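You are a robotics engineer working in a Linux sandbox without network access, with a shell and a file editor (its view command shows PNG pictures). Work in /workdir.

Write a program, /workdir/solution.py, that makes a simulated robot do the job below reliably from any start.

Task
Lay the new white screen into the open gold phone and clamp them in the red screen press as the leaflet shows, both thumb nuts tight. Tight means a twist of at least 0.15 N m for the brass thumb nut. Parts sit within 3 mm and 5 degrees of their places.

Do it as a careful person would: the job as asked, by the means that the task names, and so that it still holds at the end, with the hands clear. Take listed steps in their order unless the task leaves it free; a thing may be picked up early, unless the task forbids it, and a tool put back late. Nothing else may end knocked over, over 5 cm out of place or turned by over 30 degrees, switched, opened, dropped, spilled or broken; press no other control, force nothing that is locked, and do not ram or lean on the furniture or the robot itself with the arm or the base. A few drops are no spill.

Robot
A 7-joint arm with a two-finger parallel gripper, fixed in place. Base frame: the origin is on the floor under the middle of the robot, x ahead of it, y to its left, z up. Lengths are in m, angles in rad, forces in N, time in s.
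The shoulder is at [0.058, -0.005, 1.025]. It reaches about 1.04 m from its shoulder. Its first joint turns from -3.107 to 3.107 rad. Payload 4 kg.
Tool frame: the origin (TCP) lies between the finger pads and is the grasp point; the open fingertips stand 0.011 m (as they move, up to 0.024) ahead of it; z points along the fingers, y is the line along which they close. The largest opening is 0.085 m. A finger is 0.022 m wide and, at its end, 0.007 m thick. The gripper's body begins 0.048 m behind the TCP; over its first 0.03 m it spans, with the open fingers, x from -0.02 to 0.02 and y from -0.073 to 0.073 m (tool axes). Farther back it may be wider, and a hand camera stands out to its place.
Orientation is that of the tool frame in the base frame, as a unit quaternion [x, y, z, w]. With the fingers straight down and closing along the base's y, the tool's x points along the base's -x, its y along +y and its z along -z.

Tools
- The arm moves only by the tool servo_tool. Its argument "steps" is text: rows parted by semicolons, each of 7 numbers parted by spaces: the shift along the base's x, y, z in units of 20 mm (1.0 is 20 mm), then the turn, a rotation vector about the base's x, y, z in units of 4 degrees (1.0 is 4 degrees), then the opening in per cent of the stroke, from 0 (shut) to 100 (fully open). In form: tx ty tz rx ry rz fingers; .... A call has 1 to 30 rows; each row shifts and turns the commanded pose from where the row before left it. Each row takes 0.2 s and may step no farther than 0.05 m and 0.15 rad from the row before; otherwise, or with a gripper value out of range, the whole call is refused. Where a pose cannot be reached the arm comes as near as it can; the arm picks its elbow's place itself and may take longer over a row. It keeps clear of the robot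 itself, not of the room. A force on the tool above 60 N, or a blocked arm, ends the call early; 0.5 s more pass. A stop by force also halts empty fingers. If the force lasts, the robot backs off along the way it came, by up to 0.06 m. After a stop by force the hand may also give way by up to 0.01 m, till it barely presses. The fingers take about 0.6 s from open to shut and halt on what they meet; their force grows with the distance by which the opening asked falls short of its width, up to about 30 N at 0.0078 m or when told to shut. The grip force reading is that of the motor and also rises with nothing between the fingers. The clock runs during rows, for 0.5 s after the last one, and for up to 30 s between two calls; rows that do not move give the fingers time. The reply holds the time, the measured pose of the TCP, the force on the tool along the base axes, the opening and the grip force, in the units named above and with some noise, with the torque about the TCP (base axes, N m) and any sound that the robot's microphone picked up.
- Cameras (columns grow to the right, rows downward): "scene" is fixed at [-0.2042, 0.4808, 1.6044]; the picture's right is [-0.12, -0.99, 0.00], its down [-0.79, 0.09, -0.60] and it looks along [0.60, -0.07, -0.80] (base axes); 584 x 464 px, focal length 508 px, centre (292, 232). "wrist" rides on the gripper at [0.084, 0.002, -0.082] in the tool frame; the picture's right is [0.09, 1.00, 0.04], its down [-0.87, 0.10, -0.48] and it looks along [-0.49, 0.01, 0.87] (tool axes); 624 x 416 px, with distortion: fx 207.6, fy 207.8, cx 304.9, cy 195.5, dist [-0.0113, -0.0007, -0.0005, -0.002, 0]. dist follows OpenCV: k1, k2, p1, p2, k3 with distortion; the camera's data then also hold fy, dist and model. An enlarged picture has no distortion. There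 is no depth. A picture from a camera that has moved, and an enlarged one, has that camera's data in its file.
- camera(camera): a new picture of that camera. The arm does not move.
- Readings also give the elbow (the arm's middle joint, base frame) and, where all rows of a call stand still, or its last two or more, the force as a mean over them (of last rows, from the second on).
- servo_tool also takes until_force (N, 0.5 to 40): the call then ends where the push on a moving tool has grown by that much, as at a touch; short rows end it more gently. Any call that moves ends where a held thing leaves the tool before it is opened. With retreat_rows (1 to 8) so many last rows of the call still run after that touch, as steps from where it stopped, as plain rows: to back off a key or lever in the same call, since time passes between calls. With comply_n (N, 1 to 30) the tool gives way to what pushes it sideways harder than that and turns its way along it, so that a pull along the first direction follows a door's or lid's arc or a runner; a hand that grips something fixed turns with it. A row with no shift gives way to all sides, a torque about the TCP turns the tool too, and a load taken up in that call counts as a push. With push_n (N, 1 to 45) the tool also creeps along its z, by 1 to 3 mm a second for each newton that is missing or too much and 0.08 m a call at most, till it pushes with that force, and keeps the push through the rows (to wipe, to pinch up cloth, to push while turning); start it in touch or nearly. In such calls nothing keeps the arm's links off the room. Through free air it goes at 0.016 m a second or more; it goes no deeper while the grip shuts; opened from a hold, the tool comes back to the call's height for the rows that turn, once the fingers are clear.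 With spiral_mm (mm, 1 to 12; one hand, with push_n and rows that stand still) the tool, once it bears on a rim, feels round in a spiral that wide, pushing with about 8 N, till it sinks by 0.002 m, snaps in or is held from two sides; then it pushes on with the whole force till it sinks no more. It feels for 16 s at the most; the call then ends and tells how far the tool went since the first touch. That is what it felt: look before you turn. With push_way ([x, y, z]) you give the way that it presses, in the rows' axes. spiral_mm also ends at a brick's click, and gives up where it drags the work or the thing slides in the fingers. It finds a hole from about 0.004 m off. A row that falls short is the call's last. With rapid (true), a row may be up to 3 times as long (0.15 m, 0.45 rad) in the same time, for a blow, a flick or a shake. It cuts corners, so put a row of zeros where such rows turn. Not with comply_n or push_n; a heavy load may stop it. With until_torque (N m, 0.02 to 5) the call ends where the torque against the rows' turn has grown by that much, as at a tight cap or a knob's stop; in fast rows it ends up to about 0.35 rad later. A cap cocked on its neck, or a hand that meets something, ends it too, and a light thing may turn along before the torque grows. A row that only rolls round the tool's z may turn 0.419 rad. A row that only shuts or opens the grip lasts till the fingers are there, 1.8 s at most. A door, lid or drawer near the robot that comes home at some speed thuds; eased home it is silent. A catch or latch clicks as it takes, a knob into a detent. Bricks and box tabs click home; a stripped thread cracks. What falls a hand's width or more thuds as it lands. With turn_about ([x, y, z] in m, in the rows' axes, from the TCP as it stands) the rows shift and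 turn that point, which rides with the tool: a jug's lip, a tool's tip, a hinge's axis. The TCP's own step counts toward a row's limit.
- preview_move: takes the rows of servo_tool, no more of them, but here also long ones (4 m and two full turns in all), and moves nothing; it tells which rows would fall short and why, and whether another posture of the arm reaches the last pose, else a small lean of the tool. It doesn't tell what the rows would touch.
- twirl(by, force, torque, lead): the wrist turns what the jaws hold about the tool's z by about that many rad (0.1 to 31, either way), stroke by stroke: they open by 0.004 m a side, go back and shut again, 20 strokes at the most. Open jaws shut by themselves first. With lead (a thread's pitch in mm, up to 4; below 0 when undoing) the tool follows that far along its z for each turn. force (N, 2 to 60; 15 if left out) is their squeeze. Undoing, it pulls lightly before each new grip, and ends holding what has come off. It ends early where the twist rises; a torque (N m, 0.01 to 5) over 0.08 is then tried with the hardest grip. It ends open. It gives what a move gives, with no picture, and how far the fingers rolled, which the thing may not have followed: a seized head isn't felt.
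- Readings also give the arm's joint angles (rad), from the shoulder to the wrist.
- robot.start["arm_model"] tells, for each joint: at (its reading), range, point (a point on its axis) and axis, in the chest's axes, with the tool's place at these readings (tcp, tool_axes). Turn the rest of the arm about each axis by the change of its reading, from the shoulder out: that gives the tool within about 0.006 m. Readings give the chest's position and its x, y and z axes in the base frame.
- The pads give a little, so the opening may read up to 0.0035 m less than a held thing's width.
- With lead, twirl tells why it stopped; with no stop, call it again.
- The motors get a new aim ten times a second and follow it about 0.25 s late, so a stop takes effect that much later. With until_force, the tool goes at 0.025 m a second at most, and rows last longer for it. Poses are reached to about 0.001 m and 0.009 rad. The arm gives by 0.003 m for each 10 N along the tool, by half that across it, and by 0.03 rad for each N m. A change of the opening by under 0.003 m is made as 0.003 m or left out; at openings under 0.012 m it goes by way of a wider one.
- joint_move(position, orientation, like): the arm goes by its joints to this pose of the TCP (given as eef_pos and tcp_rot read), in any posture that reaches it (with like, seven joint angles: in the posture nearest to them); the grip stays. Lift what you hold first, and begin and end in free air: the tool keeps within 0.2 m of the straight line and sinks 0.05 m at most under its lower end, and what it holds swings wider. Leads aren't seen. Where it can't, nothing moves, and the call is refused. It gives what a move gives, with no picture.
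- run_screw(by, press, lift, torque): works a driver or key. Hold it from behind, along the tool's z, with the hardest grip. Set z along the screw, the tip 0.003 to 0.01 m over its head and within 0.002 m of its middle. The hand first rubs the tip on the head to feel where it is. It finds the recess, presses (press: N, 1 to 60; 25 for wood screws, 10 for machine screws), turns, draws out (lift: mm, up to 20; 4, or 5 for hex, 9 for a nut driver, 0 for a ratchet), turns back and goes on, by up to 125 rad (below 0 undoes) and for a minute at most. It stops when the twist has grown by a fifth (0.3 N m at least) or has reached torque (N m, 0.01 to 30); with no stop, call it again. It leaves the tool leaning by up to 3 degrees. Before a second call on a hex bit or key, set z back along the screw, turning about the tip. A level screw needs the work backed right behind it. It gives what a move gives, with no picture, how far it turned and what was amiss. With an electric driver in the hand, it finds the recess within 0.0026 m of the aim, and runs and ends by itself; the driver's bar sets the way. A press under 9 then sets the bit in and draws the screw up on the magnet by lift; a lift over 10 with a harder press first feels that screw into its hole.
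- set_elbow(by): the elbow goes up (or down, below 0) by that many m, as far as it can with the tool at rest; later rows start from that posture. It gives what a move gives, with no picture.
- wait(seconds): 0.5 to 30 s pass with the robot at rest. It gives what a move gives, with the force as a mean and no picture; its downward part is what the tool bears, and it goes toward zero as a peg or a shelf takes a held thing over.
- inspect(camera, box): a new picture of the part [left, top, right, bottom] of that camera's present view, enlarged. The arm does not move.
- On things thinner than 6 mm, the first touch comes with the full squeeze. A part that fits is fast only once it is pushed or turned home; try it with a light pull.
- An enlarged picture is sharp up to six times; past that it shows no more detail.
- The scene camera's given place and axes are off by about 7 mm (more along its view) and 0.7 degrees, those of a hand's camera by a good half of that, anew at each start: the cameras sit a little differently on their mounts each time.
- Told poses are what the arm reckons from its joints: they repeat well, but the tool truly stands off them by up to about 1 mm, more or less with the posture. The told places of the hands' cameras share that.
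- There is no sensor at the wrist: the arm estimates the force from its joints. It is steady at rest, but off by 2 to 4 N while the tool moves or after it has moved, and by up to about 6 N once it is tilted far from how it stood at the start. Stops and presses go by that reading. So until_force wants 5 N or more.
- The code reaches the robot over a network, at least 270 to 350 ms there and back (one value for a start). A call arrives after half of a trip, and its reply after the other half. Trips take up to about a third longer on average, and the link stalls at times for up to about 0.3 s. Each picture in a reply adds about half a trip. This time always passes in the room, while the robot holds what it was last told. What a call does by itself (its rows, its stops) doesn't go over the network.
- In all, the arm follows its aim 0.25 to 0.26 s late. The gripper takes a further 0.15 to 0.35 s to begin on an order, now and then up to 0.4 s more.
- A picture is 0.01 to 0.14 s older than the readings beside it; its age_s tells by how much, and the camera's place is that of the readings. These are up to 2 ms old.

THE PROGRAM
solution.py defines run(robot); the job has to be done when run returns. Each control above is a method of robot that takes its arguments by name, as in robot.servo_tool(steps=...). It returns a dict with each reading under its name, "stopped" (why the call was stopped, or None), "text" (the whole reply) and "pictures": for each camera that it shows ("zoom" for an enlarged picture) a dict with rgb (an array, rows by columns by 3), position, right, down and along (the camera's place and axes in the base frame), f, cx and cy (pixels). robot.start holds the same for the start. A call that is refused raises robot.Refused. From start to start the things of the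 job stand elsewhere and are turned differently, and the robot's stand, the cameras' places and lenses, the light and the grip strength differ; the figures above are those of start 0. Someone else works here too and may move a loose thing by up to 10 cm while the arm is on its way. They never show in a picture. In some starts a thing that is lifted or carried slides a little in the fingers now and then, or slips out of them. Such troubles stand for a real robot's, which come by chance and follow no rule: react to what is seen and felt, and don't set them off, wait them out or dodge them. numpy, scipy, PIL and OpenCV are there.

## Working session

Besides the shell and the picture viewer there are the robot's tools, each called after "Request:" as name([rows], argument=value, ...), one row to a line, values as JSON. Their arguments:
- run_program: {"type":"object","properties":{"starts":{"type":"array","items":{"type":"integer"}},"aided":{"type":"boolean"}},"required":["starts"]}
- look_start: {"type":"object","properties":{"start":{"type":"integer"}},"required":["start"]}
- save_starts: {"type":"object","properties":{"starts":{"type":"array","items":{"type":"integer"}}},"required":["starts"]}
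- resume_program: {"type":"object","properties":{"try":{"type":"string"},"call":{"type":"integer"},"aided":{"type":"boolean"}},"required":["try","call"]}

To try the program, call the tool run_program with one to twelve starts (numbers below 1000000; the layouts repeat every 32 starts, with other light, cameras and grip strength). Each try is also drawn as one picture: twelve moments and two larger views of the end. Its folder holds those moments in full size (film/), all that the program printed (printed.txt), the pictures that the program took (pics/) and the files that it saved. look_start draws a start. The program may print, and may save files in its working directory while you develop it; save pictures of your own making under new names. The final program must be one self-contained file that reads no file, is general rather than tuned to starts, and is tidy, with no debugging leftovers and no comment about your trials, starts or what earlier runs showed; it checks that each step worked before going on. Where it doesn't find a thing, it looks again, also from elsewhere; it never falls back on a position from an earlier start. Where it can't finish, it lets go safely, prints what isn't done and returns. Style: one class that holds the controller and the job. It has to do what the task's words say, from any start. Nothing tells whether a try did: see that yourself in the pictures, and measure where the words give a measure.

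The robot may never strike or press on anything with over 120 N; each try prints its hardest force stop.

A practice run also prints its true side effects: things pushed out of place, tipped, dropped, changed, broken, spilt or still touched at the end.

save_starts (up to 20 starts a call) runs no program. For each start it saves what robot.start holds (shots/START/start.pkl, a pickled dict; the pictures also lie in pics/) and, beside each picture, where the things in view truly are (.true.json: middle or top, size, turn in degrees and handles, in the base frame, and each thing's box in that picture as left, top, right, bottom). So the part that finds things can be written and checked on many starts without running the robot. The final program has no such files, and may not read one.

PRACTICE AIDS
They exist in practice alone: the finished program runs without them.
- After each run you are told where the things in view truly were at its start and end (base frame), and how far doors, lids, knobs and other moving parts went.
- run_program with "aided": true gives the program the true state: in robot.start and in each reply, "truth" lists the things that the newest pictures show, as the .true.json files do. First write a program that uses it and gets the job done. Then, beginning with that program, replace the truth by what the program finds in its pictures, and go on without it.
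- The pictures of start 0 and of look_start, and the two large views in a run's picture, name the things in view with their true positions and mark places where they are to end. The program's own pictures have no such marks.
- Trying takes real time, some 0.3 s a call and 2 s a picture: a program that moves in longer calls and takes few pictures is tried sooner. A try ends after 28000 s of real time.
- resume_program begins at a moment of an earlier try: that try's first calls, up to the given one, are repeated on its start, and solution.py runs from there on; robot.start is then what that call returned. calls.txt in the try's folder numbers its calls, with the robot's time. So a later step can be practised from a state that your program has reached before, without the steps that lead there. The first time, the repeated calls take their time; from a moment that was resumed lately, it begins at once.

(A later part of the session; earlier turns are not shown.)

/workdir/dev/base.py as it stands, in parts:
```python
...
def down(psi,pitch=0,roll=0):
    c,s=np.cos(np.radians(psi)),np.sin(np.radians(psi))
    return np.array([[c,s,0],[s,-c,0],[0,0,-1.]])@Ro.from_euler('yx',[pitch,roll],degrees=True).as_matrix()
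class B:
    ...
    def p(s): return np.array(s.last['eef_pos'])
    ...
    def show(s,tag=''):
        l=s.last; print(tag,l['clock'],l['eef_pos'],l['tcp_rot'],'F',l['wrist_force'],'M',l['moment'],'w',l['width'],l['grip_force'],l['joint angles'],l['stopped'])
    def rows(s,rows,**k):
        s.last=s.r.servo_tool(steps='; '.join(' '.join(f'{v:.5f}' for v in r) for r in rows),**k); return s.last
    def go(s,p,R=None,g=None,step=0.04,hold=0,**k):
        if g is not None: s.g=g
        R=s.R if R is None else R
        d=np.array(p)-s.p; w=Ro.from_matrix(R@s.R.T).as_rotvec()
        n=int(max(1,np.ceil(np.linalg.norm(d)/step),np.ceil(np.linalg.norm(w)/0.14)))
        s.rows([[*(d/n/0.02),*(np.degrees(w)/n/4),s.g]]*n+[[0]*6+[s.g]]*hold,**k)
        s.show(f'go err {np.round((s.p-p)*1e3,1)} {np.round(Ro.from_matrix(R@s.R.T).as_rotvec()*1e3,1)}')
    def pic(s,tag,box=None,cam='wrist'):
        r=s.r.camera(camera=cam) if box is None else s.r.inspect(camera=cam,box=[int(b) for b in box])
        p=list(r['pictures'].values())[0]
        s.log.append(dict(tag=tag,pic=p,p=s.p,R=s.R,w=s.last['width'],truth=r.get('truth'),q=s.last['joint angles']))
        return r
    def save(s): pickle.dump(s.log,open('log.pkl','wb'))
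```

View /workdir/v/a.png

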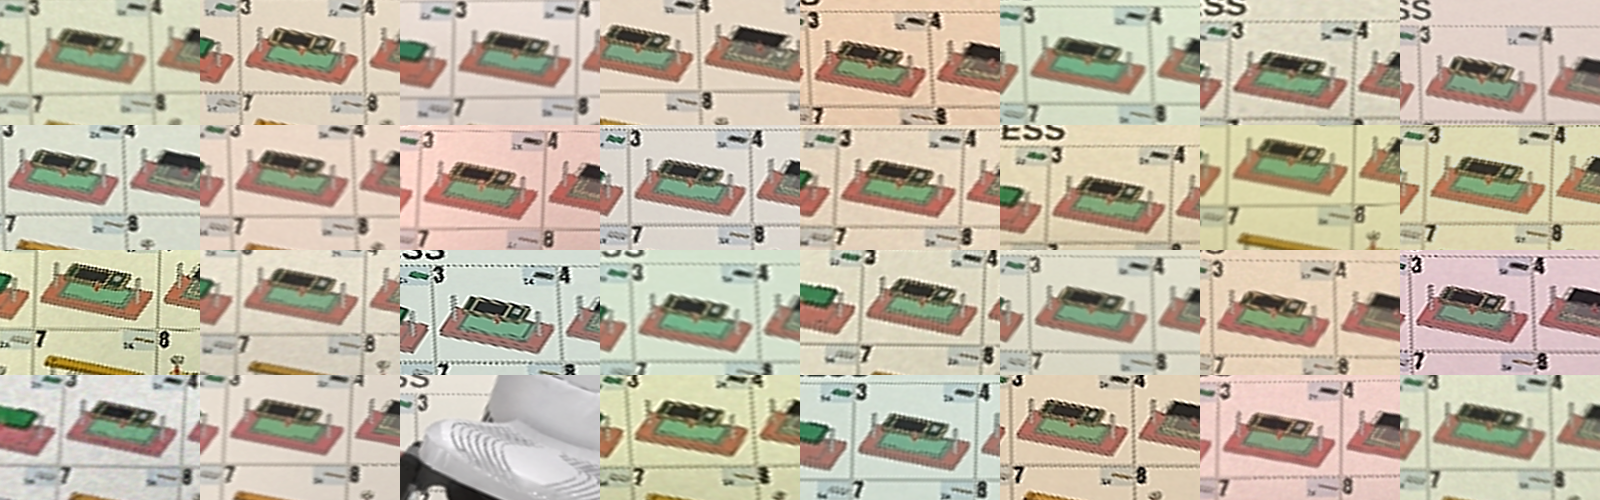

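```bash
cd /workdir; cat dev/base.py > solution.py; cat >> solution.py <<'E'
def run(robot):
    b=B(robot); Z=np.array([0,0,1.])
    w0=robot.start['pictures']['wrist']; R0=b.R; co=R0.T@(w0['position']-b.p); cR=R0.T@np.stack([w0['right'],w0['down'],w0['along']],1)
    def box(X):
        q=((np.array(X)-b.p)@b.R-co)@cR; uv=q[:,:2]/np.maximum(q[:,2:],.02)*w0['f']+[w0['cx'],w0['cy']]
        return [*np.clip(uv.min(0),0,[623,415]),*np.clip(uv.max(0),1,[624,416])]
    def corners(c,yaw,l,w,h=0):
        a=np.array([np.cos(np.radians(yaw)),np.sin(np.radians(yaw)),0]); e=np.cross(Z,a)
        return [c+i*a*l/2+j*e*w/2+m*h*Z for i in(-1,1) for j in(-1,1) for m in (0,1)]
    T={t['name']:t for t in robot.start['truth']}
    a=T['green silicone mould']['yaw']-90
    b.go(np.array(T['yellow cross bar']['centre'])+0.24*Z,down(a+180)); r=b.pic('full')
    t=[t for t in r['truth'] if t['name']=='red screen press'][0]; a=t['yaw']; k=t['size'][0]/.2
    P=np.array(t['centre'][:2]+[t['foot_top_z'][0]+.014*k]); u=np.array([np.cos(np.radians(a)),np.sin(np.radians(a)),0]); v=np.cross(Z,u)
    for psi,h,du,dv in [(180,.2,.03,-.03),(90,.11,0,-.04),(0,.11,-.03,-.03),(0,.045,0,0),(0,.11,None,0),(180,.11,.03,-.03),(180,.045,0,0)]:
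        if psi==180 and h==.11: b.go(P+h*Z-.03*v,down(a+90))
        b.go(P+dv*v+h*Z+(du or 0)*u,down(a+psi))
        if du is not None: b.pic('c',box(corners(P,a,.22*k,.12*k)+[P+s*.095*k*u+.07*k*Z for s in(-1,1)]))
    for i in range(6):
        b.go(P+.045*Z,down(a+180))
    for i in range(3):
        b.rows([[0,0,-.15,0,0,0,100]]); b.show('3mm')
    b.go(P+.034*Z,down(a+180),g=60,hold=3)
    b.go(P,down(a+180),step=0.002,until_force=6); b.log.append(dict(tag='touch',p=b.p,w=b.last['width']))
    b.go(P+.18*Z,down(a+180),g=100)
    for du in (-.28,0,.22,.42):
        b.go(P+du*u-.08*v+.19*Z,down(a+90)); b.pic('s',box(corners(P+du*u-.02*v,a,.36,.32)))
    for t in sorted([t for t in robot.start['truth'] if t['name'].split()[-1] in ('mould','screen','pad','plate','bar','washer','nut') or 'gold' in t['name']],key=lambda t:-np.dot(t['centre'],u)):
        c=np.array(t['centre']); psi=(t['yaw']-a-20)%180+a+20 if t['size'][0]>0.05 else a+170
        b.go(np.r_[c[:2],b.p[2]],down(psi)); b.go(c+(0.085 if t['size'][0]>0.05 else .06)*Z,down(psi))
        b.pic(t['name'],box(corners(c,t['yaw'],t['size'][0]+.04,t['size'][1]+.04))); b.log[-1]['t']=t
        b.go(c+0.12*Z,down(psi))
    b.log.append(dict(tag='start',start=robot.start))
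    b.save()
E
```

```text
(no output)
```

Request:
run_program(starts=[4,9,24,13,5,16], aided=true)

```text
start 4: the program ran to its end; ended at 112 s after 76 calls; force stops 0; side effects: none; picture: runs/006_start4/film.png
truly, at the start (base frame, m): green silicone mould middle [0.359, 0.429, 0.787], turned 47.0 degrees; open gold phone middle [0.648, 0.153, 0.785], turned 53.0 degrees; new white screen middle [0.228, 0.554, 0.783], turned -109.0 degrees; blue foam pad middle [0.595, 0.198, 0.786], turned -126.0 degrees; silver pressure plate middle [0.297, 0.488, 0.785], turned -142.0 degrees; yellow cross bar middle [0.453, 0.264, 0.786], turned -30.0 degrees; white washer middle [0.724, 0.138, 0.785], turned 120.0 degrees; white washer middle [0.757, 0.107, 0.785], turned -55.0 degrees; brass thumb nut middle [0.674, 0.012, 0.779], turned -52.0 degrees; brass thumb nut middle [0.783, 0.191, 0.776], turned -85.0 degrees; long black board middle [0.474, 0.321, 0.776], turned -43.0 degrees; red screen press middle [0.494, 0.342, 0.81], turned -43.0 degrees
truly, at the end (base frame, m): green silicone mould middle [0.359, 0.429, 0.787], turned 47.0 degrees; open gold phone middle [0.648, 0.153, 0.785], turned 53.0 degrees; new white screen middle [0.228, 0.554, 0.783], turned -109.0 degrees; blue foam pad middle [0.595, 0.198, 0.786], turned -126.0 degrees; silver pressure plate middle [0.297, 0.488, 0.785], turned -142.0 degrees; yellow cross bar middle [0.453, 0.264, 0.786], turned -30.0 degrees; white washer middle [0.724, 0.138, 0.785], turned 120.0 degrees; white washer middle [0.757, 0.107, 0.785], turned -55.0 degrees; brass thumb nut middle [0.674, 0.012, 0.779], turned -52.0 degrees; brass thumb nut middle [0.783, 0.191, 0.776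], turned -85.0 degrees; white phone middle [0.35, 0.685, 0.773], turned 47.0 degrees; charger lead middle [0.35, 0.78, 0.772]; charger lead plug middle [0.302, 0.806, 0.772], turned 30.0 degrees; warming plate dial middle [0.443, 0.785, 0.806], turned to 86.1 degrees (shut 0.0, open 180.0); warming plate switch middle [0.487, 0.752, 0.806], turned to -14.0 degrees (shut -14.0, open 14.0); leaflet middle [0.578, 0.483, 0.902], turned -43.0 degrees
truly, parts that move: ultrasonic bath start key slides from 0 (shut) to 1 (open) mm: -0 at the start, -0 to -0 on the way, -0 at the end; warming plate switch turns from -14 (shut) to 14 (open) degrees: -14 at the start, -14 to -14 on the way, -14 at the end; warming plate dial turns from 0 (shut) to 180 (open) degrees: 86.1 at the start, 86.1 to 86.1 on the way, 86.1 at the end
 -0.5] [-5.7  9.8  2.2] 92.5 [0.4529, 0.2654, 0.9055] [0.26, 0.966, 0.004, 0.004] F [-0.8, -0.5, 0.2] M [0.14, -0.22, 0.08] w 0.0851 0.0 [0.216, 0.6, -0.592, 1.621, 0.38, 1.025, 1.695] None
go err [ 0.2 -0.5  0.7] [ 3.9 -1.   0.3] 94.3 [0.4532, 0.2635, 0.8717] [0.259, 0.966, -0.002, 0.0] F [0.0, -0.3, -1.2] M [-0.14, -0.02, -0.04] w 0.0851 0.1 [0.232, 0.653, -0.565, 1.656, 0.414, 0.958, 1.669] None
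go err [ 0.2  0.  -0.8] [ 5.8 -1.6  0.3] 96.8 [0.4532, 0.264, 0.9052] [0.259, 0.966, -0.003, 0.0] F [0.4, 0.0, -0.2] M [-0.15, -0.06, 0.01] w 0.0851 0.0 [0.218, 0.609, -0.592, 1.609, 0.382, 1.044, 1.695] None
go err [0.4 0.  0.2] [6.5 5.  5.8] 100.3 [0.3594, 0.429, 0.9054] [0.918, 0.396, 0.001, 0.004] F [0.0, 0.3, 0.5] M [-0.07, -0.06, 0.09] w 0.0851 0.1 [0.89, 0.637, -0.124, 1.435, 0.093, 1.08, -0.218] None
go err [0.6 0.2 0.1] [-3.7 -1.6 -6.8] 101.4 [0.3596, 0.4292, 0.8721] [0.916, 0.402, 0.0, -0.002] F [-1.0, 0.0, 0.6] M [-0.12, -0.34, 0.05] w 0.0851 0.0 [0.88, 0.675, -0.129, 1.485, 0.093, 0.984, -0.204] None
go err [ 0.   0.2 -0.2] [-2.4  5.5  1.3] 103.1 [0.359, 0.4292, 0.9068] [0.917, 0.398, 0.003, 0.0] F [0.0, 0.2, -1.3] M [-0.16, -0.1, -0.15] w 0.0851 0.1 [0.885, 0.63, -0.129, 1.443, 0.091, 1.07, -0.215] None
go err [-0.4 -0.4 -0.1] [ 2.5 -1.2 -1.2] 104.6 [0.2966, 0.4876, 0.9067] [0.945, 0.326, -0.001, 0.001] F [-1.3, -0.2, 0.1] M [-0.12, -0.18, 0.08] w 0.0851 0.0 [1.063, 0.674, -0.094, 1.356, 0.065, 1.119, -0.501] None
go err [ 0.   0.5 -0.2] [ 2.  -5.7 -3. ] 105.7 [0.297, 0.4885, 0.8698] [0.945, 0.327, -0.003, 0.0] F [-0.5, -0.7, -0.5] M [-0.05, -0.09, 0.07] w 0.0851 0.0 [1.061, 0.719, -0.094, 1.401, 0.068, 1.03, -0.501] None
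go err [-0.7  0.2  1.1] [-3.8  5.   1.4] 107.4 [0.2963, 0.4882, 0.9061] [0.946, 0.325, 0.003, -0.001] F [-0.3, 1.0, -0.4] M [-0.26, -0.02, -0.01] w 0.0851 0.1 [1.066, 0.667, -0.094, 1.368, 0.07, 1.101, -0.51] None
go err [ 0.3 -0.1 -0.6] [ 0.   0.  -0.6] 109.3 [0.2283, 0.5539, 0.9055] [0.814, 0.581, 0.0, 0.0] F [-1.1, -2.1, -0.4] M [0.18, -0.18, 0.01] w 0.0851 0.2 [1.155, 0.768, -0.236, 1.196, 0.175, 1.199, -0.15] None
go err [ 0.3 -0.2  0.6] [-1.6 -1.2  3.8] 110.4 [0.2283, 0.5538, 0.8686] [0.815, 0.579, 0.0, -0.001] F [-0.8, 0.6, 0.4] M [-0.25, -0.33, 0.06] w 0.0851 0.6 [1.155, 0.806, -0.229, 1.248, 0.182, 1.107, -0.161] None
go err [ 0.  -0.2 -0.1] [-1.6 -1.2  2.2] 112.0 [0.228, 0.5538, 0.9029] [0.815, 0.58, 0.0, -0.001] F [-0.4, 0.3, 0.2] M [-0.1, -0.08, 0.05] w 0.0851 0.0 [1.155, 0.77, -0.236, 1.203, 0.175, 1.187, -0.154] None

start 9: the program ran to its end; ended at 106 s after 76 calls; force stops 0; side effects: none; picture: runs/006_start9/film.png
truly, at the start (base frame, m): green silicone mould middle [0.233, 0.488, 0.783], turned 51.0 degrees; open gold phone middle [0.564, 0.219, 0.782], turned 78.0 degrees; new white screen middle [0.094, 0.6, 0.78], turned 38.0 degrees; blue foam pad middle [0.176, 0.555, 0.783], turned -124.0 degrees; silver pressure plate middle [0.481, 0.286, 0.781], turned 66.0 degrees; yellow cross bar middle [0.319, 0.342, 0.783], turned -39.0 degrees; white washer middle [0.623, 0.218, 0.781], turned 135.0 degrees; white washer middle [0.655, 0.192, 0.781], turned -29.0 degrees; brass thumb nut middle [0.707, 0.212, 0.777], turned -157.0 degrees; brass thumb nut middle [0.262, 0.322, 0.774], turned -99.0 degrees
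truly, at the end (base frame, m): green silicone mould middle [0.233, 0.488, 0.783], turned 51.0 degrees; open gold phone middle [0.564, 0.219, 0.782], turned 78.0 degrees; new white screen middle [0.094, 0.6, 0.78], turned 38.0 degrees; blue foam pad middle [0.176, 0.555, 0.783], turned -124.0 degrees; silver pressure plate middle [0.481, 0.286, 0.781], turned 66.0 degrees; yellow cross bar middle [0.319, 0.342, 0.783], turned -39.0 degrees; white washer middle [0.623, 0.218, 0.781], turned 135.0 degrees; white washer middle [0.655, 0.192, 0.781], turned -29.0 degrees; brass thumb nut middle [0.262, 0.322, 0.774], turned -99.0 degrees; white phone middle [0.207, 0.742, 0.77], turned 51.0 degrees; charger lead middle [0.183, 0.854, 0.768]; charger lead plug middle [0.094, 0.884, 0.769], turned 38.0 degrees; warming plate dial middle [0.291, 0.843, 0.805], turned to 142.3 degrees (shut 0.0, open 180.0); warming plate switch middle [0.34, 0.811, 0.805], turned to -14.0 degrees (shut -14.0, open 14.0); long black board middle [0.356, 0.387, 0.772], turned -39.0 degrees; leaflet middle [0.449, 0.556, 0.899], turned -39.0 degrees
truly, parts that move: warming plate switch turns from -14 (shut) to 14 (open) degrees: -14 at the start, -14 to -14 on the way, -14 at the end; tester contact lid turns from 0 (shut) to 105 (open) degrees: -0 at the start, -0 to -0 on the way, -0 at the end; warming plate dial turns from 0 (shut) to 180 (open) degrees: 142.3 at the start, 142.3 to 142.3 on the way, 142.3 at the end; ultrasonic bath lid turns from 0 (shut) to 105 (open) degrees: -0 at the start, -0 to -0 on the way, -0 at the end
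0.5 -0.2  0.1] [5.1 6.4 0.5] 85.8 [0.2625, 0.3218, 0.9032] [0.415, 0.91, -0.001, 0.004] F [-1.4, -0.9, 1.0] M [0.2, -0.14, -0.1] w 0.0853 0.0 [0.541, 0.428, -0.634, 1.925, 0.33, 0.892, 0.942] None
go err [ 0.  -0.4 -0.1] [-0.8 -1.8  0.5] 87.3 [0.262, 0.3216, 0.8339] [0.415, 0.91, 0.0, -0.001] F [-1.0, 0.9, 2.2] M [-0.13, -0.21, -0.07] w 0.0853 0.1 [0.611, 0.553, -0.548, 2.018, 0.445, 0.686, 0.843] None
go err [ 0.1 -0.2  0.1] [-3.6  1.7  0.5] 89.1 [0.2621, 0.3218, 0.8941] [0.415, 0.91, 0.002, 0.0] F [-1.2, 0.2, 2.2] M [-0.11, 0.03, -0.17] w 0.0853 0.2 [0.538, 0.443, -0.635, 1.943, 0.342, 0.86, 0.934] None
go err [-0.5  0.1 -0.6] [-0.1 -4.5 -3.2] 92.0 [0.2325, 0.4881, 0.8935] [0.902, 0.432, -0.002, -0.001] F [-2.4, -1.3, 2.5] M [0.14, -0.39, 0.03] w 0.0853 0.1 [1.091, 0.648, -0.225, 1.471, 0.152, 1.04, -0.456] None
go err [0.  1.  0.9] [0.1 4.5 1.3] 93.3 [0.233, 0.489, 0.8689] [0.903, 0.43, 0.002, 0.001] F [-1.4, 0.7, 0.6] M [-0.21, -0.29, -0.14] w 0.0853 0.0 [1.101, 0.677, -0.215, 1.504, 0.166, 0.976, -0.475] None
go err [ 0.3 -0.8 -0.3] [-9.  -4.3  1.3] 94.9 [0.2333, 0.4872, 0.9027] [0.903, 0.43, 0.0, -0.005] F [-2.2, -0.9, 1.3] M [0.09, -0.28, -0.04] w 0.0853 0.1 [1.084, 0.63, -0.229, 1.47, 0.147, 1.052, -0.454] None
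go err [-0.3  0.4 -0.5] [ 8.   2.  -3.6] 96.5 [0.1757, 0.5554, 0.9022] [0.882, 0.471, -0.001, 0.004] F [-0.4, 1.0, 1.3] M [-0.03, -0.22, -0.07] w 0.0853 0.0 [1.241, 0.749, -0.237, 1.244, 0.176, 1.175, -0.506] None
go err [0.9 0.7 1.1] [-0.9  1.8  5.4] 98.3 [0.1769, 0.5557, 0.8691] [0.884, 0.467, 0.001, 0.0] F [-0.6, -1.1, 2.4] M [0.02, -0.15, -0.05] w 0.0853 0.0 [1.239, 0.78, -0.23, 1.297, 0.183, 1.082, -0.52] None
go err [-0.4 -0.4 -0.9] [-0.9  1.8 -3.6] 100.7 [0.1756, 0.5546, 0.9021] [0.882, 0.471, 0.001, 0.0] F [-1.0, 0.6, 1.2] M [-0.08, -0.25, -0.09] w 0.0853 0.1 [1.239, 0.742, -0.237, 1.258, 0.175, 1.159, -0.506] None
go err [ 1.  -0.8  1.1] [ 1.3 -3.8 -1.2] 103.0 [0.095, 0.5992, 0.9032] [0.945, 0.326, -0.002, 0.0] F [-1.5, -0.9, 0.9] M [0.02, -0.38, -0.16] w 0.0853 0.1 [1.436, 0.815, -0.155, 1.096, 0.113, 1.241, -0.916] None
go err [-0.7  0.  -0.6] [-0.7  1.9 -1.2] 104.2 [0.0933, 0.6, 0.8644] [0.945, 0.326, 0.001, 0.0] F [-1.0, 0.0, 0.7] M [-0.09, -0.18, -0.05] w 0.0853 0.0 [1.445, 0.853, -0.147, 1.148, 0.126, 1.148, -0.929] None
go err [ 0.3  0.5 -0.5] [-1.3  3.8 -0.5] 105.8 [0.0943, 0.6005, 0.8995] [0.946, 0.326, 0.002, 0.0] F [-0.4, 0.6, 0.7] M [-0.06, -0.26, -0.21] w 0.0853 0.1 [1.443, 0.819, -0.15, 1.1, 0.119, 1.232, -0.923] None

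start 24: the program ran to its end; ended at 106 s after 76 calls; force stops 0; side effects: none; picture: runs/006_start24/film.png
truly, at the start (base frame, m): green silicone mould middle [0.235, 0.524, 0.77], turned 50.0 degrees; open gold phone middle [0.469, 0.326, 0.769], turned 70.0 degrees; new white screen middle [0.105, 0.634, 0.767], turned 52.0 degrees; blue foam pad middle [0.166, 0.588, 0.77], turned -121.0 degrees; silver pressure plate middle [0.532, 0.277, 0.769], turned -103.0 degrees; yellow cross bar middle [0.332, 0.367, 0.77], turned 139.0 degrees; white washer middle [0.603, 0.261, 0.768], turned -31.0 degrees; white washer middle [0.636, 0.232, 0.768], turned -63.0 degrees; brass thumb nut middle [0.617, 0.349, 0.76], turned 10.0 degrees; brass thumb nut middle [0.633, 0.129, 0.76], turned 19.0 degrees; long black board middle [0.351, 0.425, 0.759], turned -40.0 degrees; red screen press middle [0.369, 0.447, 0.795], turned -40.0 degrees; leaflet middle [0.447, 0.593, 0.885], turned -40.0 degrees
truly, at the end (base frame, m): green silicone mould middle [0.235, 0.524, 0.77], turned 50.0 degrees; open gold phone middle [0.469, 0.326, 0.769], turned 70.0 degrees; new white screen middle [0.105, 0.634, 0.767], turned 52.0 degrees; blue foam pad middle [0.166, 0.588, 0.77], turned -121.0 degrees; silver pressure plate middle [0.532, 0.277, 0.769], turned -103.0 degrees; yellow cross bar middle [0.332, 0.367, 0.77], turned 139.0 degrees; white washer middle [0.603, 0.261, 0.768], turned -31.0 degrees; white washer middle [0.636, 0.232, 0.768], turned -63.0 degrees; brass thumb nut middle [0.617, 0.349, 0.76], turned 10.0 degrees; brass thumb nut middle [0.633, 0.129, 0.76], turned 19.0 degrees; white phone middle [0.208, 0.783, 0.756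], turned 50.0 degrees; charger lead middle [0.196, 0.921, 0.756]; long black board middle [0.351, 0.425, 0.759], turned -40.0 degrees; leaflet middle [0.447, 0.593, 0.885], turned -40.0 degrees; red screen press middle [0.369, 0.447, 0.795], turned -40.0 degrees; red phone middle [-0.013, 0.97, 0.756], turned 50.0 degrees
truly, parts that move: UV lamp start key slides from 0 (shut) to 1 (open) mm: -0 at the start, -0 to -0 on the way, -0 at the end; ultrasonic bath lid turns from 0 (shut) to 105 (open) degrees: -0 at the start, -0 to -0 on the way, -0 at the end
.4 -0.2] [-0.5  4.4 -5.1] 86.8 [0.3308, 0.3674, 0.8883] [0.348, 0.938, 0.001, 0.002] F [0.1, 2.2, -1.0] M [-0.18, 0.19, 0.04] w 0.0853 0.1 [1.047, 0.515, 0.164, 1.723, -0.098, 0.909, 1.588] None
go err [0.2 0.1 0.3] [ 4.2 -5.8 -2.5] 87.8 [0.3322, 0.3671, 0.8553] [0.349, 0.937, -0.003, -0.002] F [2.2, 0.5, -0.4] M [-0.12, 0.45, 0.07] w 0.0853 0.0 [1.028, 0.572, 0.147, 1.747, -0.108, 0.834, 1.597] None
go err [0.2 0.3 1. ] [-2.3  5.2  6.4] 89.4 [0.3322, 0.3673, 0.891] [0.353, 0.935, 0.002, 0.002] F [-1.2, 0.2, -2.7] M [-0.05, -0.04, 0.01] w 0.0853 0.0 [1.033, 0.511, 0.15, 1.716, -0.091, 0.916, 1.571] None
go err [-0.2  0.6 -0.6] [-2.5  5.4  3.5] 92.7 [0.2348, 0.5246, 0.8904] [0.907, 0.421, 0.003, 0.0] F [-0.3, 2.8, -1.1] M [-0.47, -0.14, 0.0] w 0.0853 0.0 [1.536, 0.742, 0.529, 1.36, -0.382, 1.138, -0.094] None
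go err [ 0.6 -0.3 -0.5] [-0.1 -4.5 -1. ] 93.8 [0.2356, 0.5237, 0.8545] [0.906, 0.423, -0.002, -0.001] F [-0.2, 0.6, -0.9] M [-0.01, 0.12, 0.0] w 0.0853 0.1 [1.532, 0.789, 0.527, 1.401, -0.424, 1.065, -0.054] None
go err [-0.6  0.4  0.5] [-1.  -2.7 -1. ] 95.3 [0.2344, 0.5244, 0.8905] [0.906, 0.423, -0.001, -0.001] F [-1.9, 2.0, -3.6] M [-0.29, -0.12, 0.08] w 0.0853 0.0 [1.538, 0.744, 0.538, 1.358, -0.394, 1.143, -0.08] None
go err [ 0.  -0.1 -0.6] [-1.   1.7  1.4] 96.9 [0.166, 0.5879, 0.8899] [0.871, 0.492, 0.001, 0.0] F [-0.2, 3.5, -0.1] M [-0.42, 0.01, 0.04] w 0.0853 0.1 [1.63, 0.841, 0.508, 1.15, -0.391, 1.241, -0.113] None
go err [ 0.2 -0.3 -0.3] [-2.   3.5  3.1] 98.1 [0.1662, 0.5877, 0.8547] [0.871, 0.491, 0.002, 0.0] F [0.2, 2.8, 0.4] M [-0.42, 0.21, 0.04] w 0.0853 0.1 [1.625, 0.876, 0.489, 1.199, -0.401, 1.157, -0.103] None
go err [-0.2 -0.8  0.4] [ 0.2 -4.5 -5.8] 99.8 [0.1658, 0.5872, 0.8904] [0.869, 0.495, -0.002, -0.001] F [-0.6, 1.6, -1.2] M [-0.27, -0.02, 0.01] w 0.0853 0.1 [1.616, 0.838, 0.487, 1.148, -0.38, 1.243, -0.112] None
go err [0.6 0.5 1.1] [ 0.9  2.7 -3.6] 101.8 [0.1056, 0.6345, 0.8915] [0.898, 0.44, 0.001, 0.001] F [0.5, 0.1, -1.8] M [0.07, 0.25, -0.02] w 0.0853 0.0 [1.693, 0.935, 0.501, 0.935, -0.403, 1.351, -0.375] None
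go err [-0.4  1.   0.5] [ 1.8 -3.6  5.3] 103.7 [0.1046, 0.635, 0.8525] [0.9, 0.436, -0.002, 0.0] F [0.0, 0.9, -0.6] M [-0.07, 0.1, 0.07] w 0.0853 0.1 [1.705, 0.979, 0.518, 0.988, -0.449, 1.274, -0.354] None
go err [ 0.1 -0.3 -1.5] [-1.8  3.6 -3.6] 106.0 [0.1051, 0.6337, 0.8855] [0.898, 0.44, 0.002, 0.0] F [0.0, 1.7, -1.8] M [-0.33, 0.07, 0.11] w 0.0853 0.0 [1.705, 0.941, 0.522, 0.956, -0.424, 1.333, -0.363] None

start 13: the program ran to its end; ended at 107 s after 76 calls; force stops 0; side effects: none; picture: runs/006_start13/film.png
truly, at the start (base frame, m): green silicone mould middle [0.387, 0.486, 0.772], turned 39.0 degrees; open gold phone middle [0.628, 0.193, 0.77], turned 62.0 degrees; new white screen middle [0.286, 0.615, 0.768], turned -145.0 degrees; blue foam pad middle [0.562, 0.262, 0.771], turned 31.0 degrees; silver pressure plate middle [0.33, 0.551, 0.77], turned -154.0 degrees; yellow cross bar middle [0.426, 0.341, 0.771], turned 140.0 degrees; white washer middle [0.693, 0.165, 0.769], turned -49.0 degrees; white washer middle [0.718, 0.131, 0.769], turned 120.0 degrees; brass thumb nut middle [0.697, -0.002, 0.761], turned 141.0 degrees; brass thumb nut middle [0.824, 0.139, 0.761], turned -90.0 degrees; long black board middle [0.481, 0.37, 0.761], turned -51.0 degrees; red screen press middle [0.503, 0.387, 0.794], turned -51.0 degrees; leaflet middle [0.607, 0.516, 0.887], turned -51.0 degrees
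truly, at the end (base frame, m): green silicone mould middle [0.387, 0.486, 0.772], turned 39.0 degrees; open gold phone middle [0.628, 0.193, 0.77], turned 62.0 degrees; new white screen middle [0.286, 0.615, 0.768], turned -145.0 degrees; blue foam pad middle [0.562, 0.262, 0.771], turned 31.0 degrees; silver pressure plate middle [0.33, 0.551, 0.77], turned -154.0 degrees; yellow cross bar middle [0.426, 0.341, 0.771], turned 140.0 degrees; white washer middle [0.693, 0.165, 0.769], turned -49.0 degrees; white washer middle [0.718, 0.131, 0.769], turned 120.0 degrees; brass thumb nut middle [0.697, -0.002, 0.761], turned 141.0 degrees; brass thumb nut middle [0.824, 0.139, 0.761], turned -90.0 degrees; white phone middle [0.408, 0.747, 0.758], turned 39.0 degrees; long black board middle [0.481, 0.37, 0.761], turned -51.0 degrees; leaflet middle [0.607, 0.516, 0.887], turned -51.0 degrees; red screen press middle [0.503, 0.387, 0.794], turned -51.0 degrees; charger lead middle [0.433, 0.897, 0.756]; red phone middle [0.226, 0.973, 0.758], turned 39.0 degrees
truly, parts that move: UV lamp start key slides from 0 (shut) to 1 (open) mm: -0 at the start, -0 to -0 on the way, -0 at the end; UV lamp drawer slides from 0 (shut) to 153 (open) mm: 0 at the start, 0 to 0 on the way, 0 at the end; ultrasonic bath lid turns from 0 (shut) to 105 (open) degrees: -0 at the start, -0 to -0 on the way, -0 at the end; tester contact lid turns from 0 (shut) to 105 (open) degrees: -0 at the start, -0 to -0 on the way, -0 at the end
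0.2] 90.4 [0.426, 0.3403, 0.8918] [0.342, 0.94, 0.002, 0.003] F [-1.4, -0.9, -0.4] M [0.1, -0.22, -0.12] w 0.0853 0.1 [0.904, 0.597, 0.246, 1.566, -0.161, 0.993, 1.833] None
go err [ 0.3 -0.2  0.7] [-0.7 -1.9  2.3] 91.4 [0.4263, 0.3408, 0.8567] [0.343, 0.939, 0.0, -0.001] F [-1.0, -0.8, -1.1] M [-0.02, -0.07, -0.13] w 0.0853 0.0 [0.906, 0.653, 0.257, 1.599, -0.199, 0.918, 1.862] None
go err [-0.5  0.2 -0.8] [-2.6 -1.2  2.3] 92.9 [0.4255, 0.3412, 0.8902] [0.343, 0.939, 0.001, -0.001] F [-0.1, -2.2, 1.3] M [0.05, -0.03, -0.16] w 0.0853 0.1 [0.909, 0.604, 0.258, 1.56, -0.176, 1.0, 1.843] None
go err [-0.3 -0.3 -0.3] [-3.1 -3.2 -0.1] 96.3 [0.3867, 0.4857, 0.8899] [0.943, 0.334, -0.001, -0.002] F [-0.3, -1.8, 1.4] M [0.17, -0.08, -0.14] w 0.0853 0.0 [1.309, 0.85, 0.696, 1.215, -0.538, 1.257, 0.059] None
go err [0.5 0.4 0.3] [ 2.6 -1.2 -2.7] 97.5 [0.3875, 0.4864, 0.8573] [0.942, 0.335, -0.001, 0.001] F [-1.6, -1.5, 1.3] M [-0.02, -0.21, -0.13] w 0.0853 0.0 [1.302, 0.888, 0.674, 1.244, -0.548, 1.192, 0.072] None
go err [ 0.3 -0.4  0.2] [-5.1  2.4  6.2] 99.1 [0.3873, 0.4856, 0.8922] [0.944, 0.331, 0.002, -0.002] F [-0.9, -2.1, 1.9] M [0.22, -0.03, -0.27] w 0.0853 0.0 [1.306, 0.84, 0.684, 1.218, -0.52, 1.248, 0.044] None
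go err [-0.6  0.  -0.4] [ 7.8  1.8 -4.2] 100.6 [0.3294, 0.551, 0.8918] [0.974, 0.227, 0.0, 0.004] F [-0.8, -0.2, 1.5] M [0.0, -0.18, -0.22] w 0.0853 0.1 [1.429, 0.927, 0.742, 1.061, -0.579, 1.351, -0.323] None
go err [-0.2  0.2 -0.2] [-3.9 -0.9 -6.1] 101.8 [0.3298, 0.5512, 0.8548] [0.974, 0.228, 0.0, -0.002] F [-1.0, -0.8, 0.1] M [0.0, -0.01, -0.14] w 0.0853 0.1 [1.424, 0.956, 0.714, 1.122, -0.6, 1.258, -0.297] None
go err [-0.1 -0.5  0.1] [-3.9 -0.9  4.1] 103.2 [0.3299, 0.5505, 0.8901] [0.975, 0.223, 0.0, -0.002] F [-1.3, -0.6, 0.7] M [-0.04, -0.1, -0.01] w 0.0853 0.1 [1.421, 0.916, 0.723, 1.079, -0.572, 1.328, -0.326] None
go err [ 0.1  0.5 -0.3] [9.5 3.  5.3] 104.5 [0.2861, 0.6155, 0.8898] [0.954, 0.298, 0.0, 0.005] F [-0.6, -2.8, -0.4] M [0.37, -0.1, -0.09] w 0.0853 0.1 [1.447, 1.03, 0.7, 0.801, -0.583, 1.464, -0.356] None
go err [-0.2 -0.3 -0.3] [-3.2 -3.1 -4.8] 105.7 [0.2858, 0.6147, 0.8527] [0.953, 0.303, -0.001, -0.002] F [-0.4, 0.8, -0.7] M [-0.13, -0.01, 0.1] w 0.0853 0.1 [1.454, 1.049, 0.675, 0.885, -0.592, 1.361, -0.321] None
go err [0.8 0.4 0.5] [-3.2 -3.1 -4.8] 107.2 [0.2868, 0.6154, 0.8885] [0.953, 0.303, -0.001, -0.002] F [-1.6, -2.5, -1.0] M [0.32, -0.19, -0.09] w 0.0853 0.1 [1.442, 1.018, 0.677, 0.826, -0.571, 1.438, -0.344] None

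start 5: the program ran to its end; ended at 106 s after 76 calls; force stops 0; side effects: none; picture: runs/006_start5/film.png
truly, at the start (base frame, m): green silicone mould middle [0.285, 0.524, 0.775], turned 40.0 degrees; open gold phone middle [0.485, 0.283, 0.773], turned -140.0 degrees; new white screen middle [0.172, 0.656, 0.771], turned -153.0 degrees; blue foam pad middle [0.542, 0.233, 0.774], turned -142.0 degrees; silver pressure plate middle [0.23, 0.592, 0.773], turned -146.0 degrees; yellow cross bar middle [0.341, 0.367, 0.774], turned -50.0 degrees; white washer middle [0.609, 0.193, 0.772], turned -46.0 degrees; white washer middle [0.636, 0.157, 0.772], turned -75.0 degrees; brass thumb nut middle [0.432, 0.181, 0.765], turned 59.0 degrees; brass thumb nut middle [0.645, 0.237, 0.765], turned -24.0 degrees; water bottle cap middle [0.784, 0.191, 0.925], turned -83.0 degrees; water bottle middle [0.784, 0.191, 0.843], turned -83.0 degrees
truly, at the end (base frame, m): green silicone mould middle [0.285, 0.524, 0.775], turned 40.0 degrees; open gold phone middle [0.485, 0.283, 0.773], turned -140.0 degrees; new white screen middle [0.172, 0.656, 0.771], turned -153.0 degrees; blue foam pad middle [0.542, 0.233, 0.774], turned -142.0 degrees; silver pressure plate middle [0.23, 0.592, 0.773], turned -146.0 degrees; yellow cross bar middle [0.341, 0.367, 0.774], turned -50.0 degrees; white washer middle [0.609, 0.193, 0.772], turned -46.0 degrees; white washer middle [0.636, 0.157, 0.772], turned -75.0 degrees; brass thumb nut middle [0.432, 0.181, 0.765], turned 59.0 degrees; brass thumb nut middle [0.645, 0.237, 0.765], turned -24.0 degrees; white phone middle [0.306, 0.78, 0.761], turned 40.0 degrees; warming plate dial middle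 [0.411, 0.868, 0.794], turned to 14.3 degrees (shut 0.0, open 180.0); charger lead middle [0.36, 0.91, 0.76]; warming plate switch middle [0.45, 0.831, 0.794], turned to -14.0 degrees (shut -14.0, open 14.0); long black board middle [0.385, 0.403, 0.763], turned -50.0 degrees; leaflet middle [0.509, 0.552, 0.89], turned -50.0 degrees
truly, parts that move: warming plate switch turns from -14 (shut) to 14 (open) degrees: -14 at the start, -14 to -14 on the way, -14 at the end; warming plate dial turns from 0 (shut) to 180 (open) degrees: 14.3 at the start, 14.3 to 14.3 on the way, 14.3 at the end; ultrasonic bath start key slides from 0 (shut) to 1 (open) mm: -0 at the start, -0 to -0 on the way, -0 at the end; ultrasonic bath lid turns from 0 (shut) to 105 (open) degrees: -0 at the start, -0 to -0 on the way, -0 at the end
.5  0.4 -0.7] [ 1.8 -0.8 -0.9] 88.9 [0.3415, 0.3674, 0.8924] [0.422, 0.906, -0.001, 0.0] F [-0.2, 0.4, 1.5] M [-0.12, -0.15, 0.0] w 0.0851 0.0 [0.503, 0.62, -0.646, 1.667, 0.428, 1.002, 0.976] None
go err [-0.5 -0.8  0.6] [ 1.8 -0.8 -0.9] 90.1 [0.3405, 0.3662, 0.8596] [0.422, 0.906, -0.001, 0.0] F [0.7, -1.0, -1.2] M [0.05, -0.07, 0.04] w 0.0851 0.1 [0.522, 0.665, -0.614, 1.712, 0.466, 0.92, 0.942] None
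go err [0.4 0.8 0.7] [-3.7  6.2  1. ] 91.5 [0.3414, 0.3678, 0.8947] [0.423, 0.906, 0.003, 0.002] F [0.4, -0.3, -0.3] M [-0.01, -0.14, -0.09] w 0.0851 0.0 [0.503, 0.613, -0.644, 1.672, 0.428, 0.997, 0.974] None
go err [-0.5 -0.8 -0.5] [-2.4 -5.1  2.1] 94.8 [0.2845, 0.5232, 0.8942] [0.94, 0.341, -0.002, -0.002] F [1.8, 0.1, 0.1] M [-0.03, 0.1, -0.09] w 0.0851 0.1 [1.052, 0.754, -0.204, 1.257, 0.147, 1.145, -0.569] None
go err [0.8 0.5 0.8] [-1.4  3.8  0.2] 95.8 [0.2858, 0.5245, 0.8608] [0.94, 0.342, 0.002, 0.0] F [-1.2, -0.5, 0.4] M [0.19, -0.23, -0.08] w 0.0851 0.1 [1.061, 0.792, -0.194, 1.295, 0.161, 1.065, -0.579] None
go err [-1.3 -0.6 -0.7] [-1.4  3.8  0.2] 97.3 [0.2837, 0.5234, 0.8943] [0.94, 0.342, 0.002, 0.0] F [0.8, 0.4, 0.2] M [-0.06, -0.03, -0.01] w 0.0851 0.1 [1.061, 0.752, -0.201, 1.26, 0.152, 1.141, -0.574] None
go err [ 0.3  0.2 -0.6] [ 1.2 -3.8 -1.4] 98.9 [0.2303, 0.5922, 0.8937] [0.956, 0.293, -0.002, 0.0] F [0.1, -1.1, 0.4] M [0.16, -0.11, 0.01] w 0.0851 0.0 [1.216, 0.866, -0.166, 1.023, 0.129, 1.264, -0.768] None
go err [ 0.6  0.  -0.1] [ 1.2 -3.8 -1.4] 100.0 [0.2306, 0.592, 0.8579] [0.956, 0.293, -0.002, 0.0] F [0.7, -1.0, 0.0] M [0.15, -0.16, 0.05] w 0.0851 0.0 [1.215, 0.901, -0.162, 1.075, 0.133, 1.18, -0.771] None
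go err [-0.6  0.2  1.4] [-2.3  7.7  0.5] 101.6 [0.2294, 0.5922, 0.8944] [0.956, 0.292, 0.004, 0.0] F [1.0, -0.4, -0.9] M [0.0, 0.01, -0.02] w 0.0851 0.1 [1.223, 0.859, -0.161, 1.035, 0.133, 1.253, -0.775] None
go err [ 1.3 -0.2 -1.2] [ 7.2 -4.4  1.2] 103.0 [0.1733, 0.6558, 0.8932] [0.973, 0.233, -0.003, 0.003] F [0.6, -0.1, 0.5] M [-0.01, -0.1, -0.14] w 0.0851 0.1 [1.36, 1.016, -0.122, 0.702, 0.101, 1.435, -0.969] None
go err [-0.8 -0.1  0. ] [-1.5 -2.4  0.7] 104.2 [0.1712, 0.6559, 0.856] [0.972, 0.233, -0.001, -0.001] F [-0.7, -0.9, -1.8] M [0.15, -0.18, 0.05] w 0.0851 0.1 [1.358, 1.031, -0.122, 0.789, 0.103, 1.323, -0.974] None
go err [0.  0.1 0.6] [-7.8 -1.9  0.7] 105.7 [0.172, 0.6561, 0.8916] [0.972, 0.233, 0.0, -0.004] F [1.6, -0.4, 0.0] M [0.0, 0.14, 0.02] w 0.0851 0.1 [1.36, 1.004, -0.12, 0.735, 0.099, 1.4, -0.97] None

start 16: the program ran to its end; ended at 110 s after 76 calls; force stops 0; side effects: none; picture: runs/006_start16/film.png
truly, at the start (base frame, m): green silicone mould middle [0.178, 0.53, 0.783], turned 52.0 degrees; open gold phone middle [0.483, 0.296, 0.782], turned 46.0 degrees; new white screen middle [0.05, 0.637, 0.779], turned -114.0 degrees; blue foam pad middle [0.111, 0.583, 0.782], turned -126.0 degrees; silver pressure plate middle [0.411, 0.345, 0.781], turned 39.0 degrees; yellow cross bar middle [0.261, 0.391, 0.782], turned -38.0 degrees; white washer middle [0.554, 0.287, 0.781], turned -51.0 degrees; white washer middle [0.588, 0.256, 0.781], turned 125.0 degrees; brass thumb nut middle [0.518, 0.201, 0.778], turned -29.0 degrees; brass thumb nut middle [0.63, 0.181, 0.772], turned 4.0 degrees; long black board middle [0.297, 0.437, 0.772], turned -38.0 degrees; red screen press middle [0.315, 0.46,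 0.808], turned -38.0 degrees; leaflet middle [0.387, 0.607, 0.898], turned -38.0 degrees; white phone middle [0.141, 0.788, 0.769], turned 52.0 degrees
truly, at the end (base frame, m): green silicone mould middle [0.178, 0.53, 0.783], turned 52.0 degrees; open gold phone middle [0.483, 0.296, 0.782], turned 46.0 degrees; new white screen middle [0.05, 0.637, 0.779], turned -114.0 degrees; blue foam pad middle [0.111, 0.583, 0.782], turned -126.0 degrees; silver pressure plate middle [0.411, 0.345, 0.781], turned 39.0 degrees; yellow cross bar middle [0.261, 0.391, 0.782], turned -38.0 degrees; white washer middle [0.554, 0.287, 0.781], turned -51.0 degrees; white washer middle [0.588, 0.256, 0.781], turned 125.0 degrees; brass thumb nut middle [0.518, 0.201, 0.778], turned -29.0 degrees; brass thumb nut middle [0.63, 0.181, 0.772], turned 4.0 degrees; white phone middle [0.141, 0.788, 0.769], turned 52.0 degrees; charger lead middle [0.119, 0.902, 0.768]; leaflet middle [0.387, 0.607, 0.898], turned -38.0 degrees; long black board middle [0.297, 0.437, 0.772], turned -38.0 degrees; red screen press middle [0.315, 0.46, 0.808], turned -38.0 degrees; red phone middle [-0.087, 0.967, 0.769], turned 52.0 degrees
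truly, parts that move: UV lamp start key slides from 0 (shut) to 1 (open) mm: -0 at the start, -0 to -0 on the way, -0 at the end; UV lamp drawer slides from 0 (shut) to 156 (open) mm: 0 at the start, 0 to 0 on the way, 0 at the end; ultrasonic bath start key slides from 0 (shut) to 1 (open) mm: -0 at the start, -0 to -0 on the way, -0 at the end; ultrasonic bath lid turns from 0 (shut) to 105 (open) degrees: -0 at the start, -0 to -0 on the way, -0 at the end
 -1.9  1.2] 90.2 [0.2601, 0.3909, 0.9016] [0.326, 0.945, 0.0, -0.001] F [-1.9, 0.3, -1.6] M [-0.07, -0.19, -0.15] w 0.0853 0.1 [1.213, 0.464, 0.169, 1.759, -0.096, 0.925, 1.473] None
go err [ 0.2 -0.3  0.4] [-0.7 -1.9  4.9] 92.0 [0.2612, 0.3907, 0.8674] [0.328, 0.945, 0.0, -0.001] F [-1.2, 0.0, -1.5] M [-0.31, -0.14, -0.09] w 0.0853 0.1 [1.197, 0.518, 0.152, 1.801, -0.105, 0.829, 1.478] None
go err [-0.5  0.2 -1. ] [ 1.2 -2.5 -3.3] 94.4 [0.2605, 0.3912, 0.901] [0.324, 0.946, -0.001, -0.001] F [-3.1, 2.0, -0.9] M [-0.42, -0.36, 0.21] w 0.0853 0.2 [1.218, 0.466, 0.178, 1.758, -0.103, 0.927, 1.484] None
go err [0.2 0.7 0.4] [3.6 1.8 5.3] 97.7 [0.1782, 0.5307, 0.9014] [0.9, 0.436, 0.0, 0.002] F [-1.6, 0.2, -0.9] M [-0.25, -0.19, 0.09] w 0.0853 0.0 [1.662, 0.719, 0.564, 1.375, -0.391, 1.162, -0.152] None
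go err [ 0.3 -0.7 -0.1] [ 0.   0.  -6.3] 98.7 [0.1783, 0.5293, 0.8679] [0.897, 0.441, 0.0, 0.0] F [-3.3, 0.0, 0.8] M [-0.32, -0.44, 0.04] w 0.0853 0.1 [1.649, 0.752, 0.534, 1.429, -0.407, 1.072, -0.122] None
go err [-0.5  0.7  0.3] [-3.6  2.7  2.6] 100.3 [0.1775, 0.5307, 0.9033] [0.899, 0.437, 0.002, -0.001] F [-2.3, 1.1, -1.2] M [-0.37, -0.17, 0.03] w 0.0853 0.0 [1.655, 0.71, 0.546, 1.382, -0.379, 1.152, -0.157] None
go err [-0.2 -0.7 -0.3] [-0.   4.5 -1.8] 101.8 [0.1108, 0.5823, 0.903] [0.891, 0.455, 0.002, 0.001] F [-0.1, -0.1, -0.5] M [-0.04, 0.11, -0.01] w 0.0853 0.1 [1.745, 0.803, 0.539, 1.192, -0.396, 1.248, -0.276] None
go err [0.3 0.4 0.5] [ 1.8 -8.  -1.8] 102.8 [0.1113, 0.5834, 0.8675] [0.891, 0.455, -0.004, -0.001] F [0.0, 0.1, -0.8] M [-0.14, -0.03, 0.1] w 0.0853 0.0 [1.73, 0.841, 0.511, 1.232, -0.415, 1.173, -0.257] None
go err [-0.1 -0.5 -0.4] [-0.9  1.8 -1.8] 104.4 [0.1109, 0.5825, 0.9016] [0.891, 0.455, 0.001, 0.0] F [-2.3, 0.9, -1.2] M [-0.27, -0.06, 0.02] w 0.0853 0.0 [1.737, 0.801, 0.522, 1.197, -0.387, 1.237, -0.281] None
go err [0.5 0.6 1.1] [ 1.7  1.1 10.3] 106.6 [0.0505, 0.6376, 0.9027] [0.841, 0.54, 0.0, 0.001] F [-2.6, 1.0, -0.6] M [-0.39, -0.38, 0.05] w 0.0853 0.1 [1.768, 0.93, 0.487, 0.904, -0.391, 1.382, -0.243] None
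go err [ 0.1 -0.3 -0.8] [ 1.7  1.1 -5.8] 107.8 [0.0501, 0.6367, 0.8632] [0.837, 0.547, 0.0, 0.001] F [-3.2, 0.2, -1.2] M [-0.42, -0.46, 0.02] w 0.0853 0.1 [1.772, 0.96, 0.466, 0.972, -0.393, 1.286, -0.218] None
go err [ 0.5 -0.3  0.3] [-2.8  0.6 -3. ] 109.4 [0.0505, 0.6367, 0.8993] [0.838, 0.546, 0.001, -0.001] F [-2.6, 0.9, -1.2] M [-0.46, -0.37, 0.1] w 0.0853 0.1 [1.765, 0.927, 0.468, 0.92, -0.375, 1.365, -0.234] None
```

```bash
cd /workdir; ls runs; sed -n 9,20p runs/*_start4/printed.txt | cut -c1-110;  sed -n 9,20p runs/*_start9/printed.txt | cut -c1-110
```

```text
002_start1
004_start0
005_start0
006_start13
006_start16
006_start24
006_start4
006_start5
006_start9
go err [-0.4  0.3  0.8] [0.  0.  3.1] 24.1 [0.4936, 0.3423, 0.8334] [0.368, 0.93, 0.0, 0.0] F [0.6, 0.4, 0.1] 
go err [ 0.1 -0.3 -1. ] [-1.9  0.7  3.1] 25.7 [0.4941, 0.3417, 0.8316] [0.368, 0.93, 0.001, 0.0] F [0.3, 0.6, 
go err [ 0.2 -0.2  0.3] [-1.9  0.7  3.1] 26.8 [0.4942, 0.3418, 0.8329] [0.368, 0.93, 0.001, 0.0] F [0.3, 0.3, 
go err [ 0.2 -0.3  0.2] [-1.9  0.7 -3.2] 27.9 [0.4942, 0.3417, 0.8328] [0.365, 0.931, 0.001, 0.0] F [0.4, 0.7,
go err [ 0.2 -0.3  0.2] [-1.9  0.7 -5.1] 29.0 [0.4942, 0.3417, 0.8328] [0.364, 0.931, 0.001, 0.0] F [0.2, 0.7,
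go err [-0.9  0.6 -0.8] [ 7.4 -2.9  3.1] 30.2 [0.4931, 0.3426, 0.8318] [0.368, 0.93, -0.004, 0.0] F [-1.2, 0.2
go err [0.3 0.5 0.9] [-1.9  0.7  5.7] 31.2 [0.4943, 0.3425, 0.8335] [0.369, 0.929, 0.001, 0.0] F [-1.4, 0.5, -
3mm 32.3 [0.494, 0.3424, 0.8297] [0.368, 0.93, 0.0, 0.0] F [-1.2, 0.0, 0.4] M [-0.2, -0.23, 0.16] w 0.0851 0.0
3mm 33.4 [0.4939, 0.3416, 0.8265] [0.368, 0.93, 0.0, 0.0] F [-1.3, 0.2, 0.4] M [-0.27, -0.2, 0.17] w 0.0851 0.
3mm 34.6 [0.494, 0.3413, 0.8234] [0.368, 0.93, 0.0, 0.0] F [-1.5, 0.0, 1.1] M [-0.14, -0.33, 0.28] w 0.0851 0.
go err [0.7 0.9 0.6] [-1.9  0.7 -3.2] 36.2 [0.4947, 0.3429, 0.8222] [0.365, 0.931, 0.001, 0.0] F [-1.6, -0.9, 
go err [ 1.   0.2 21.6] [-1.9  0.7 -3.2] 39.1 [0.495, 0.3422, 0.8092] [0.365, 0.931, 0.001, 0.0] F [-0.3, -1.2
go err [0.2 0.  0.1] [ 7.5 -2.7  0.1] 24.1 [0.3742, 0.41, 0.8313] [0.334, 0.943, -0.004, 0.0] F [-1.5, 0.0, 1.
go err [-0.3 -0.6  0.7] [-7.  -1.8  0.1] 25.7 [0.3737, 0.4094, 0.8319] [0.334, 0.943, 0.003, -0.002] F [-1.4, 
go err [-0.2  0.2 -0.8] [4.6 6.9 0.1] 26.8 [0.3738, 0.4102, 0.8304] [0.334, 0.943, -0.001, 0.004] F [-1.7, -1.
go err [-0.3  0.3  0.5] [ 3.8 -1.3 -1.8] 27.9 [0.3737, 0.4103, 0.8317] [0.333, 0.943, -0.002, 0.0] F [0.0, -1.
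go err [0.6 0.1 0.5] [-7.  -1.8  9. ] 29.0 [0.3746, 0.4101, 0.8317] [0.338, 0.941, 0.003, -0.002] F [-0.8, -0.
go err [-0.5 -0.4 -0.7] [ 1.2 -2.6 -1.8] 30.0 [0.3735, 0.4096, 0.8305] [0.333, 0.943, -0.001, -0.001] F [-0.2,
go err [ 0.6 -0.4  0.2] [ 3.1 -3.2  0.1] 31.1 [0.3746, 0.4096, 0.8314] [0.334, 0.943, -0.002, -0.001] F [-1.1,
3mm 32.1 [0.3738, 0.4102, 0.8282] [0.333, 0.943, -0.002, -0.001] F [-1.2, -0.6, 1.2] M [0.04, -0.27, -0.03] w 
3mm 33.2 [0.3742, 0.4099, 0.8253] [0.333, 0.943, -0.002, -0.001] F [-1.9, 0.2, 1.4] M [-0.02, -0.39, 0.02] w 0
3mm 34.2 [0.3742, 0.4104, 0.8223] [0.333, 0.943, -0.002, -0.001] F [-0.5, -0.1, 1.8] M [0.11, -0.18, -0.04] w 
go err [ 0.  -0.4  0.1] [-6.2  6.4  0.1] 35.9 [0.374, 0.4096, 0.8203] [0.334, 0.943, 0.004, 0.002] F [-0.1, 0.
go err [ 0.9  0.4 21.1] [0.  0.  0.1] 38.9 [0.3749, 0.4104, 0.8073] [0.334, 0.943, 0.0, 0.0] F [-1.0, -0.8, 3.
```

```bash
cd /workdir; cat > dev/util.py <<'E'
import pickle,cv2,numpy as np,glob
np.set_printoptions(suppress=True,precision=2,linewidth=200)
def mont(ims,name='v/a.png',n=3,size=(624,416)):
    a=[cv2.resize(np.clip(i,0,255).astype(np.uint8)[:,:,::-1],size,interpolation=cv2.INTER_AREA) for i in ims]
    while len(a)%n: a.append(0*a[0])
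    cv2.imwrite(name,np.vstack([np.hstack(a[i:i+n]) for i in range(0,len(a),n)]))
E
python3 - <<'E'
import sys; sys.path.insert(0,'dev')
from util import *
L={s:pickle.load(open(f'runs/006_start{s}/log.pkl','rb')) for s in (4,9,24,13,5,16)}
g=lambda s,t,i=0:[l for l in L[s] if l['tag'].endswith(t) and (len(t)>1 or l['tag']==t)][i]['pic']['rgb']
mont([g(4,'nut',1),g(9,'nut',1),g(9,'phone'),g(24,'phone'),g(24,'c',1),g(24,'nut'),g(16,'nut',1),g(16,'s',3),g(9,'s',3),g(13,'s',2),g(5,'s',0),g(5,'c',5)],n=4,size=(450,300))
E
```

```text
(no output)
```

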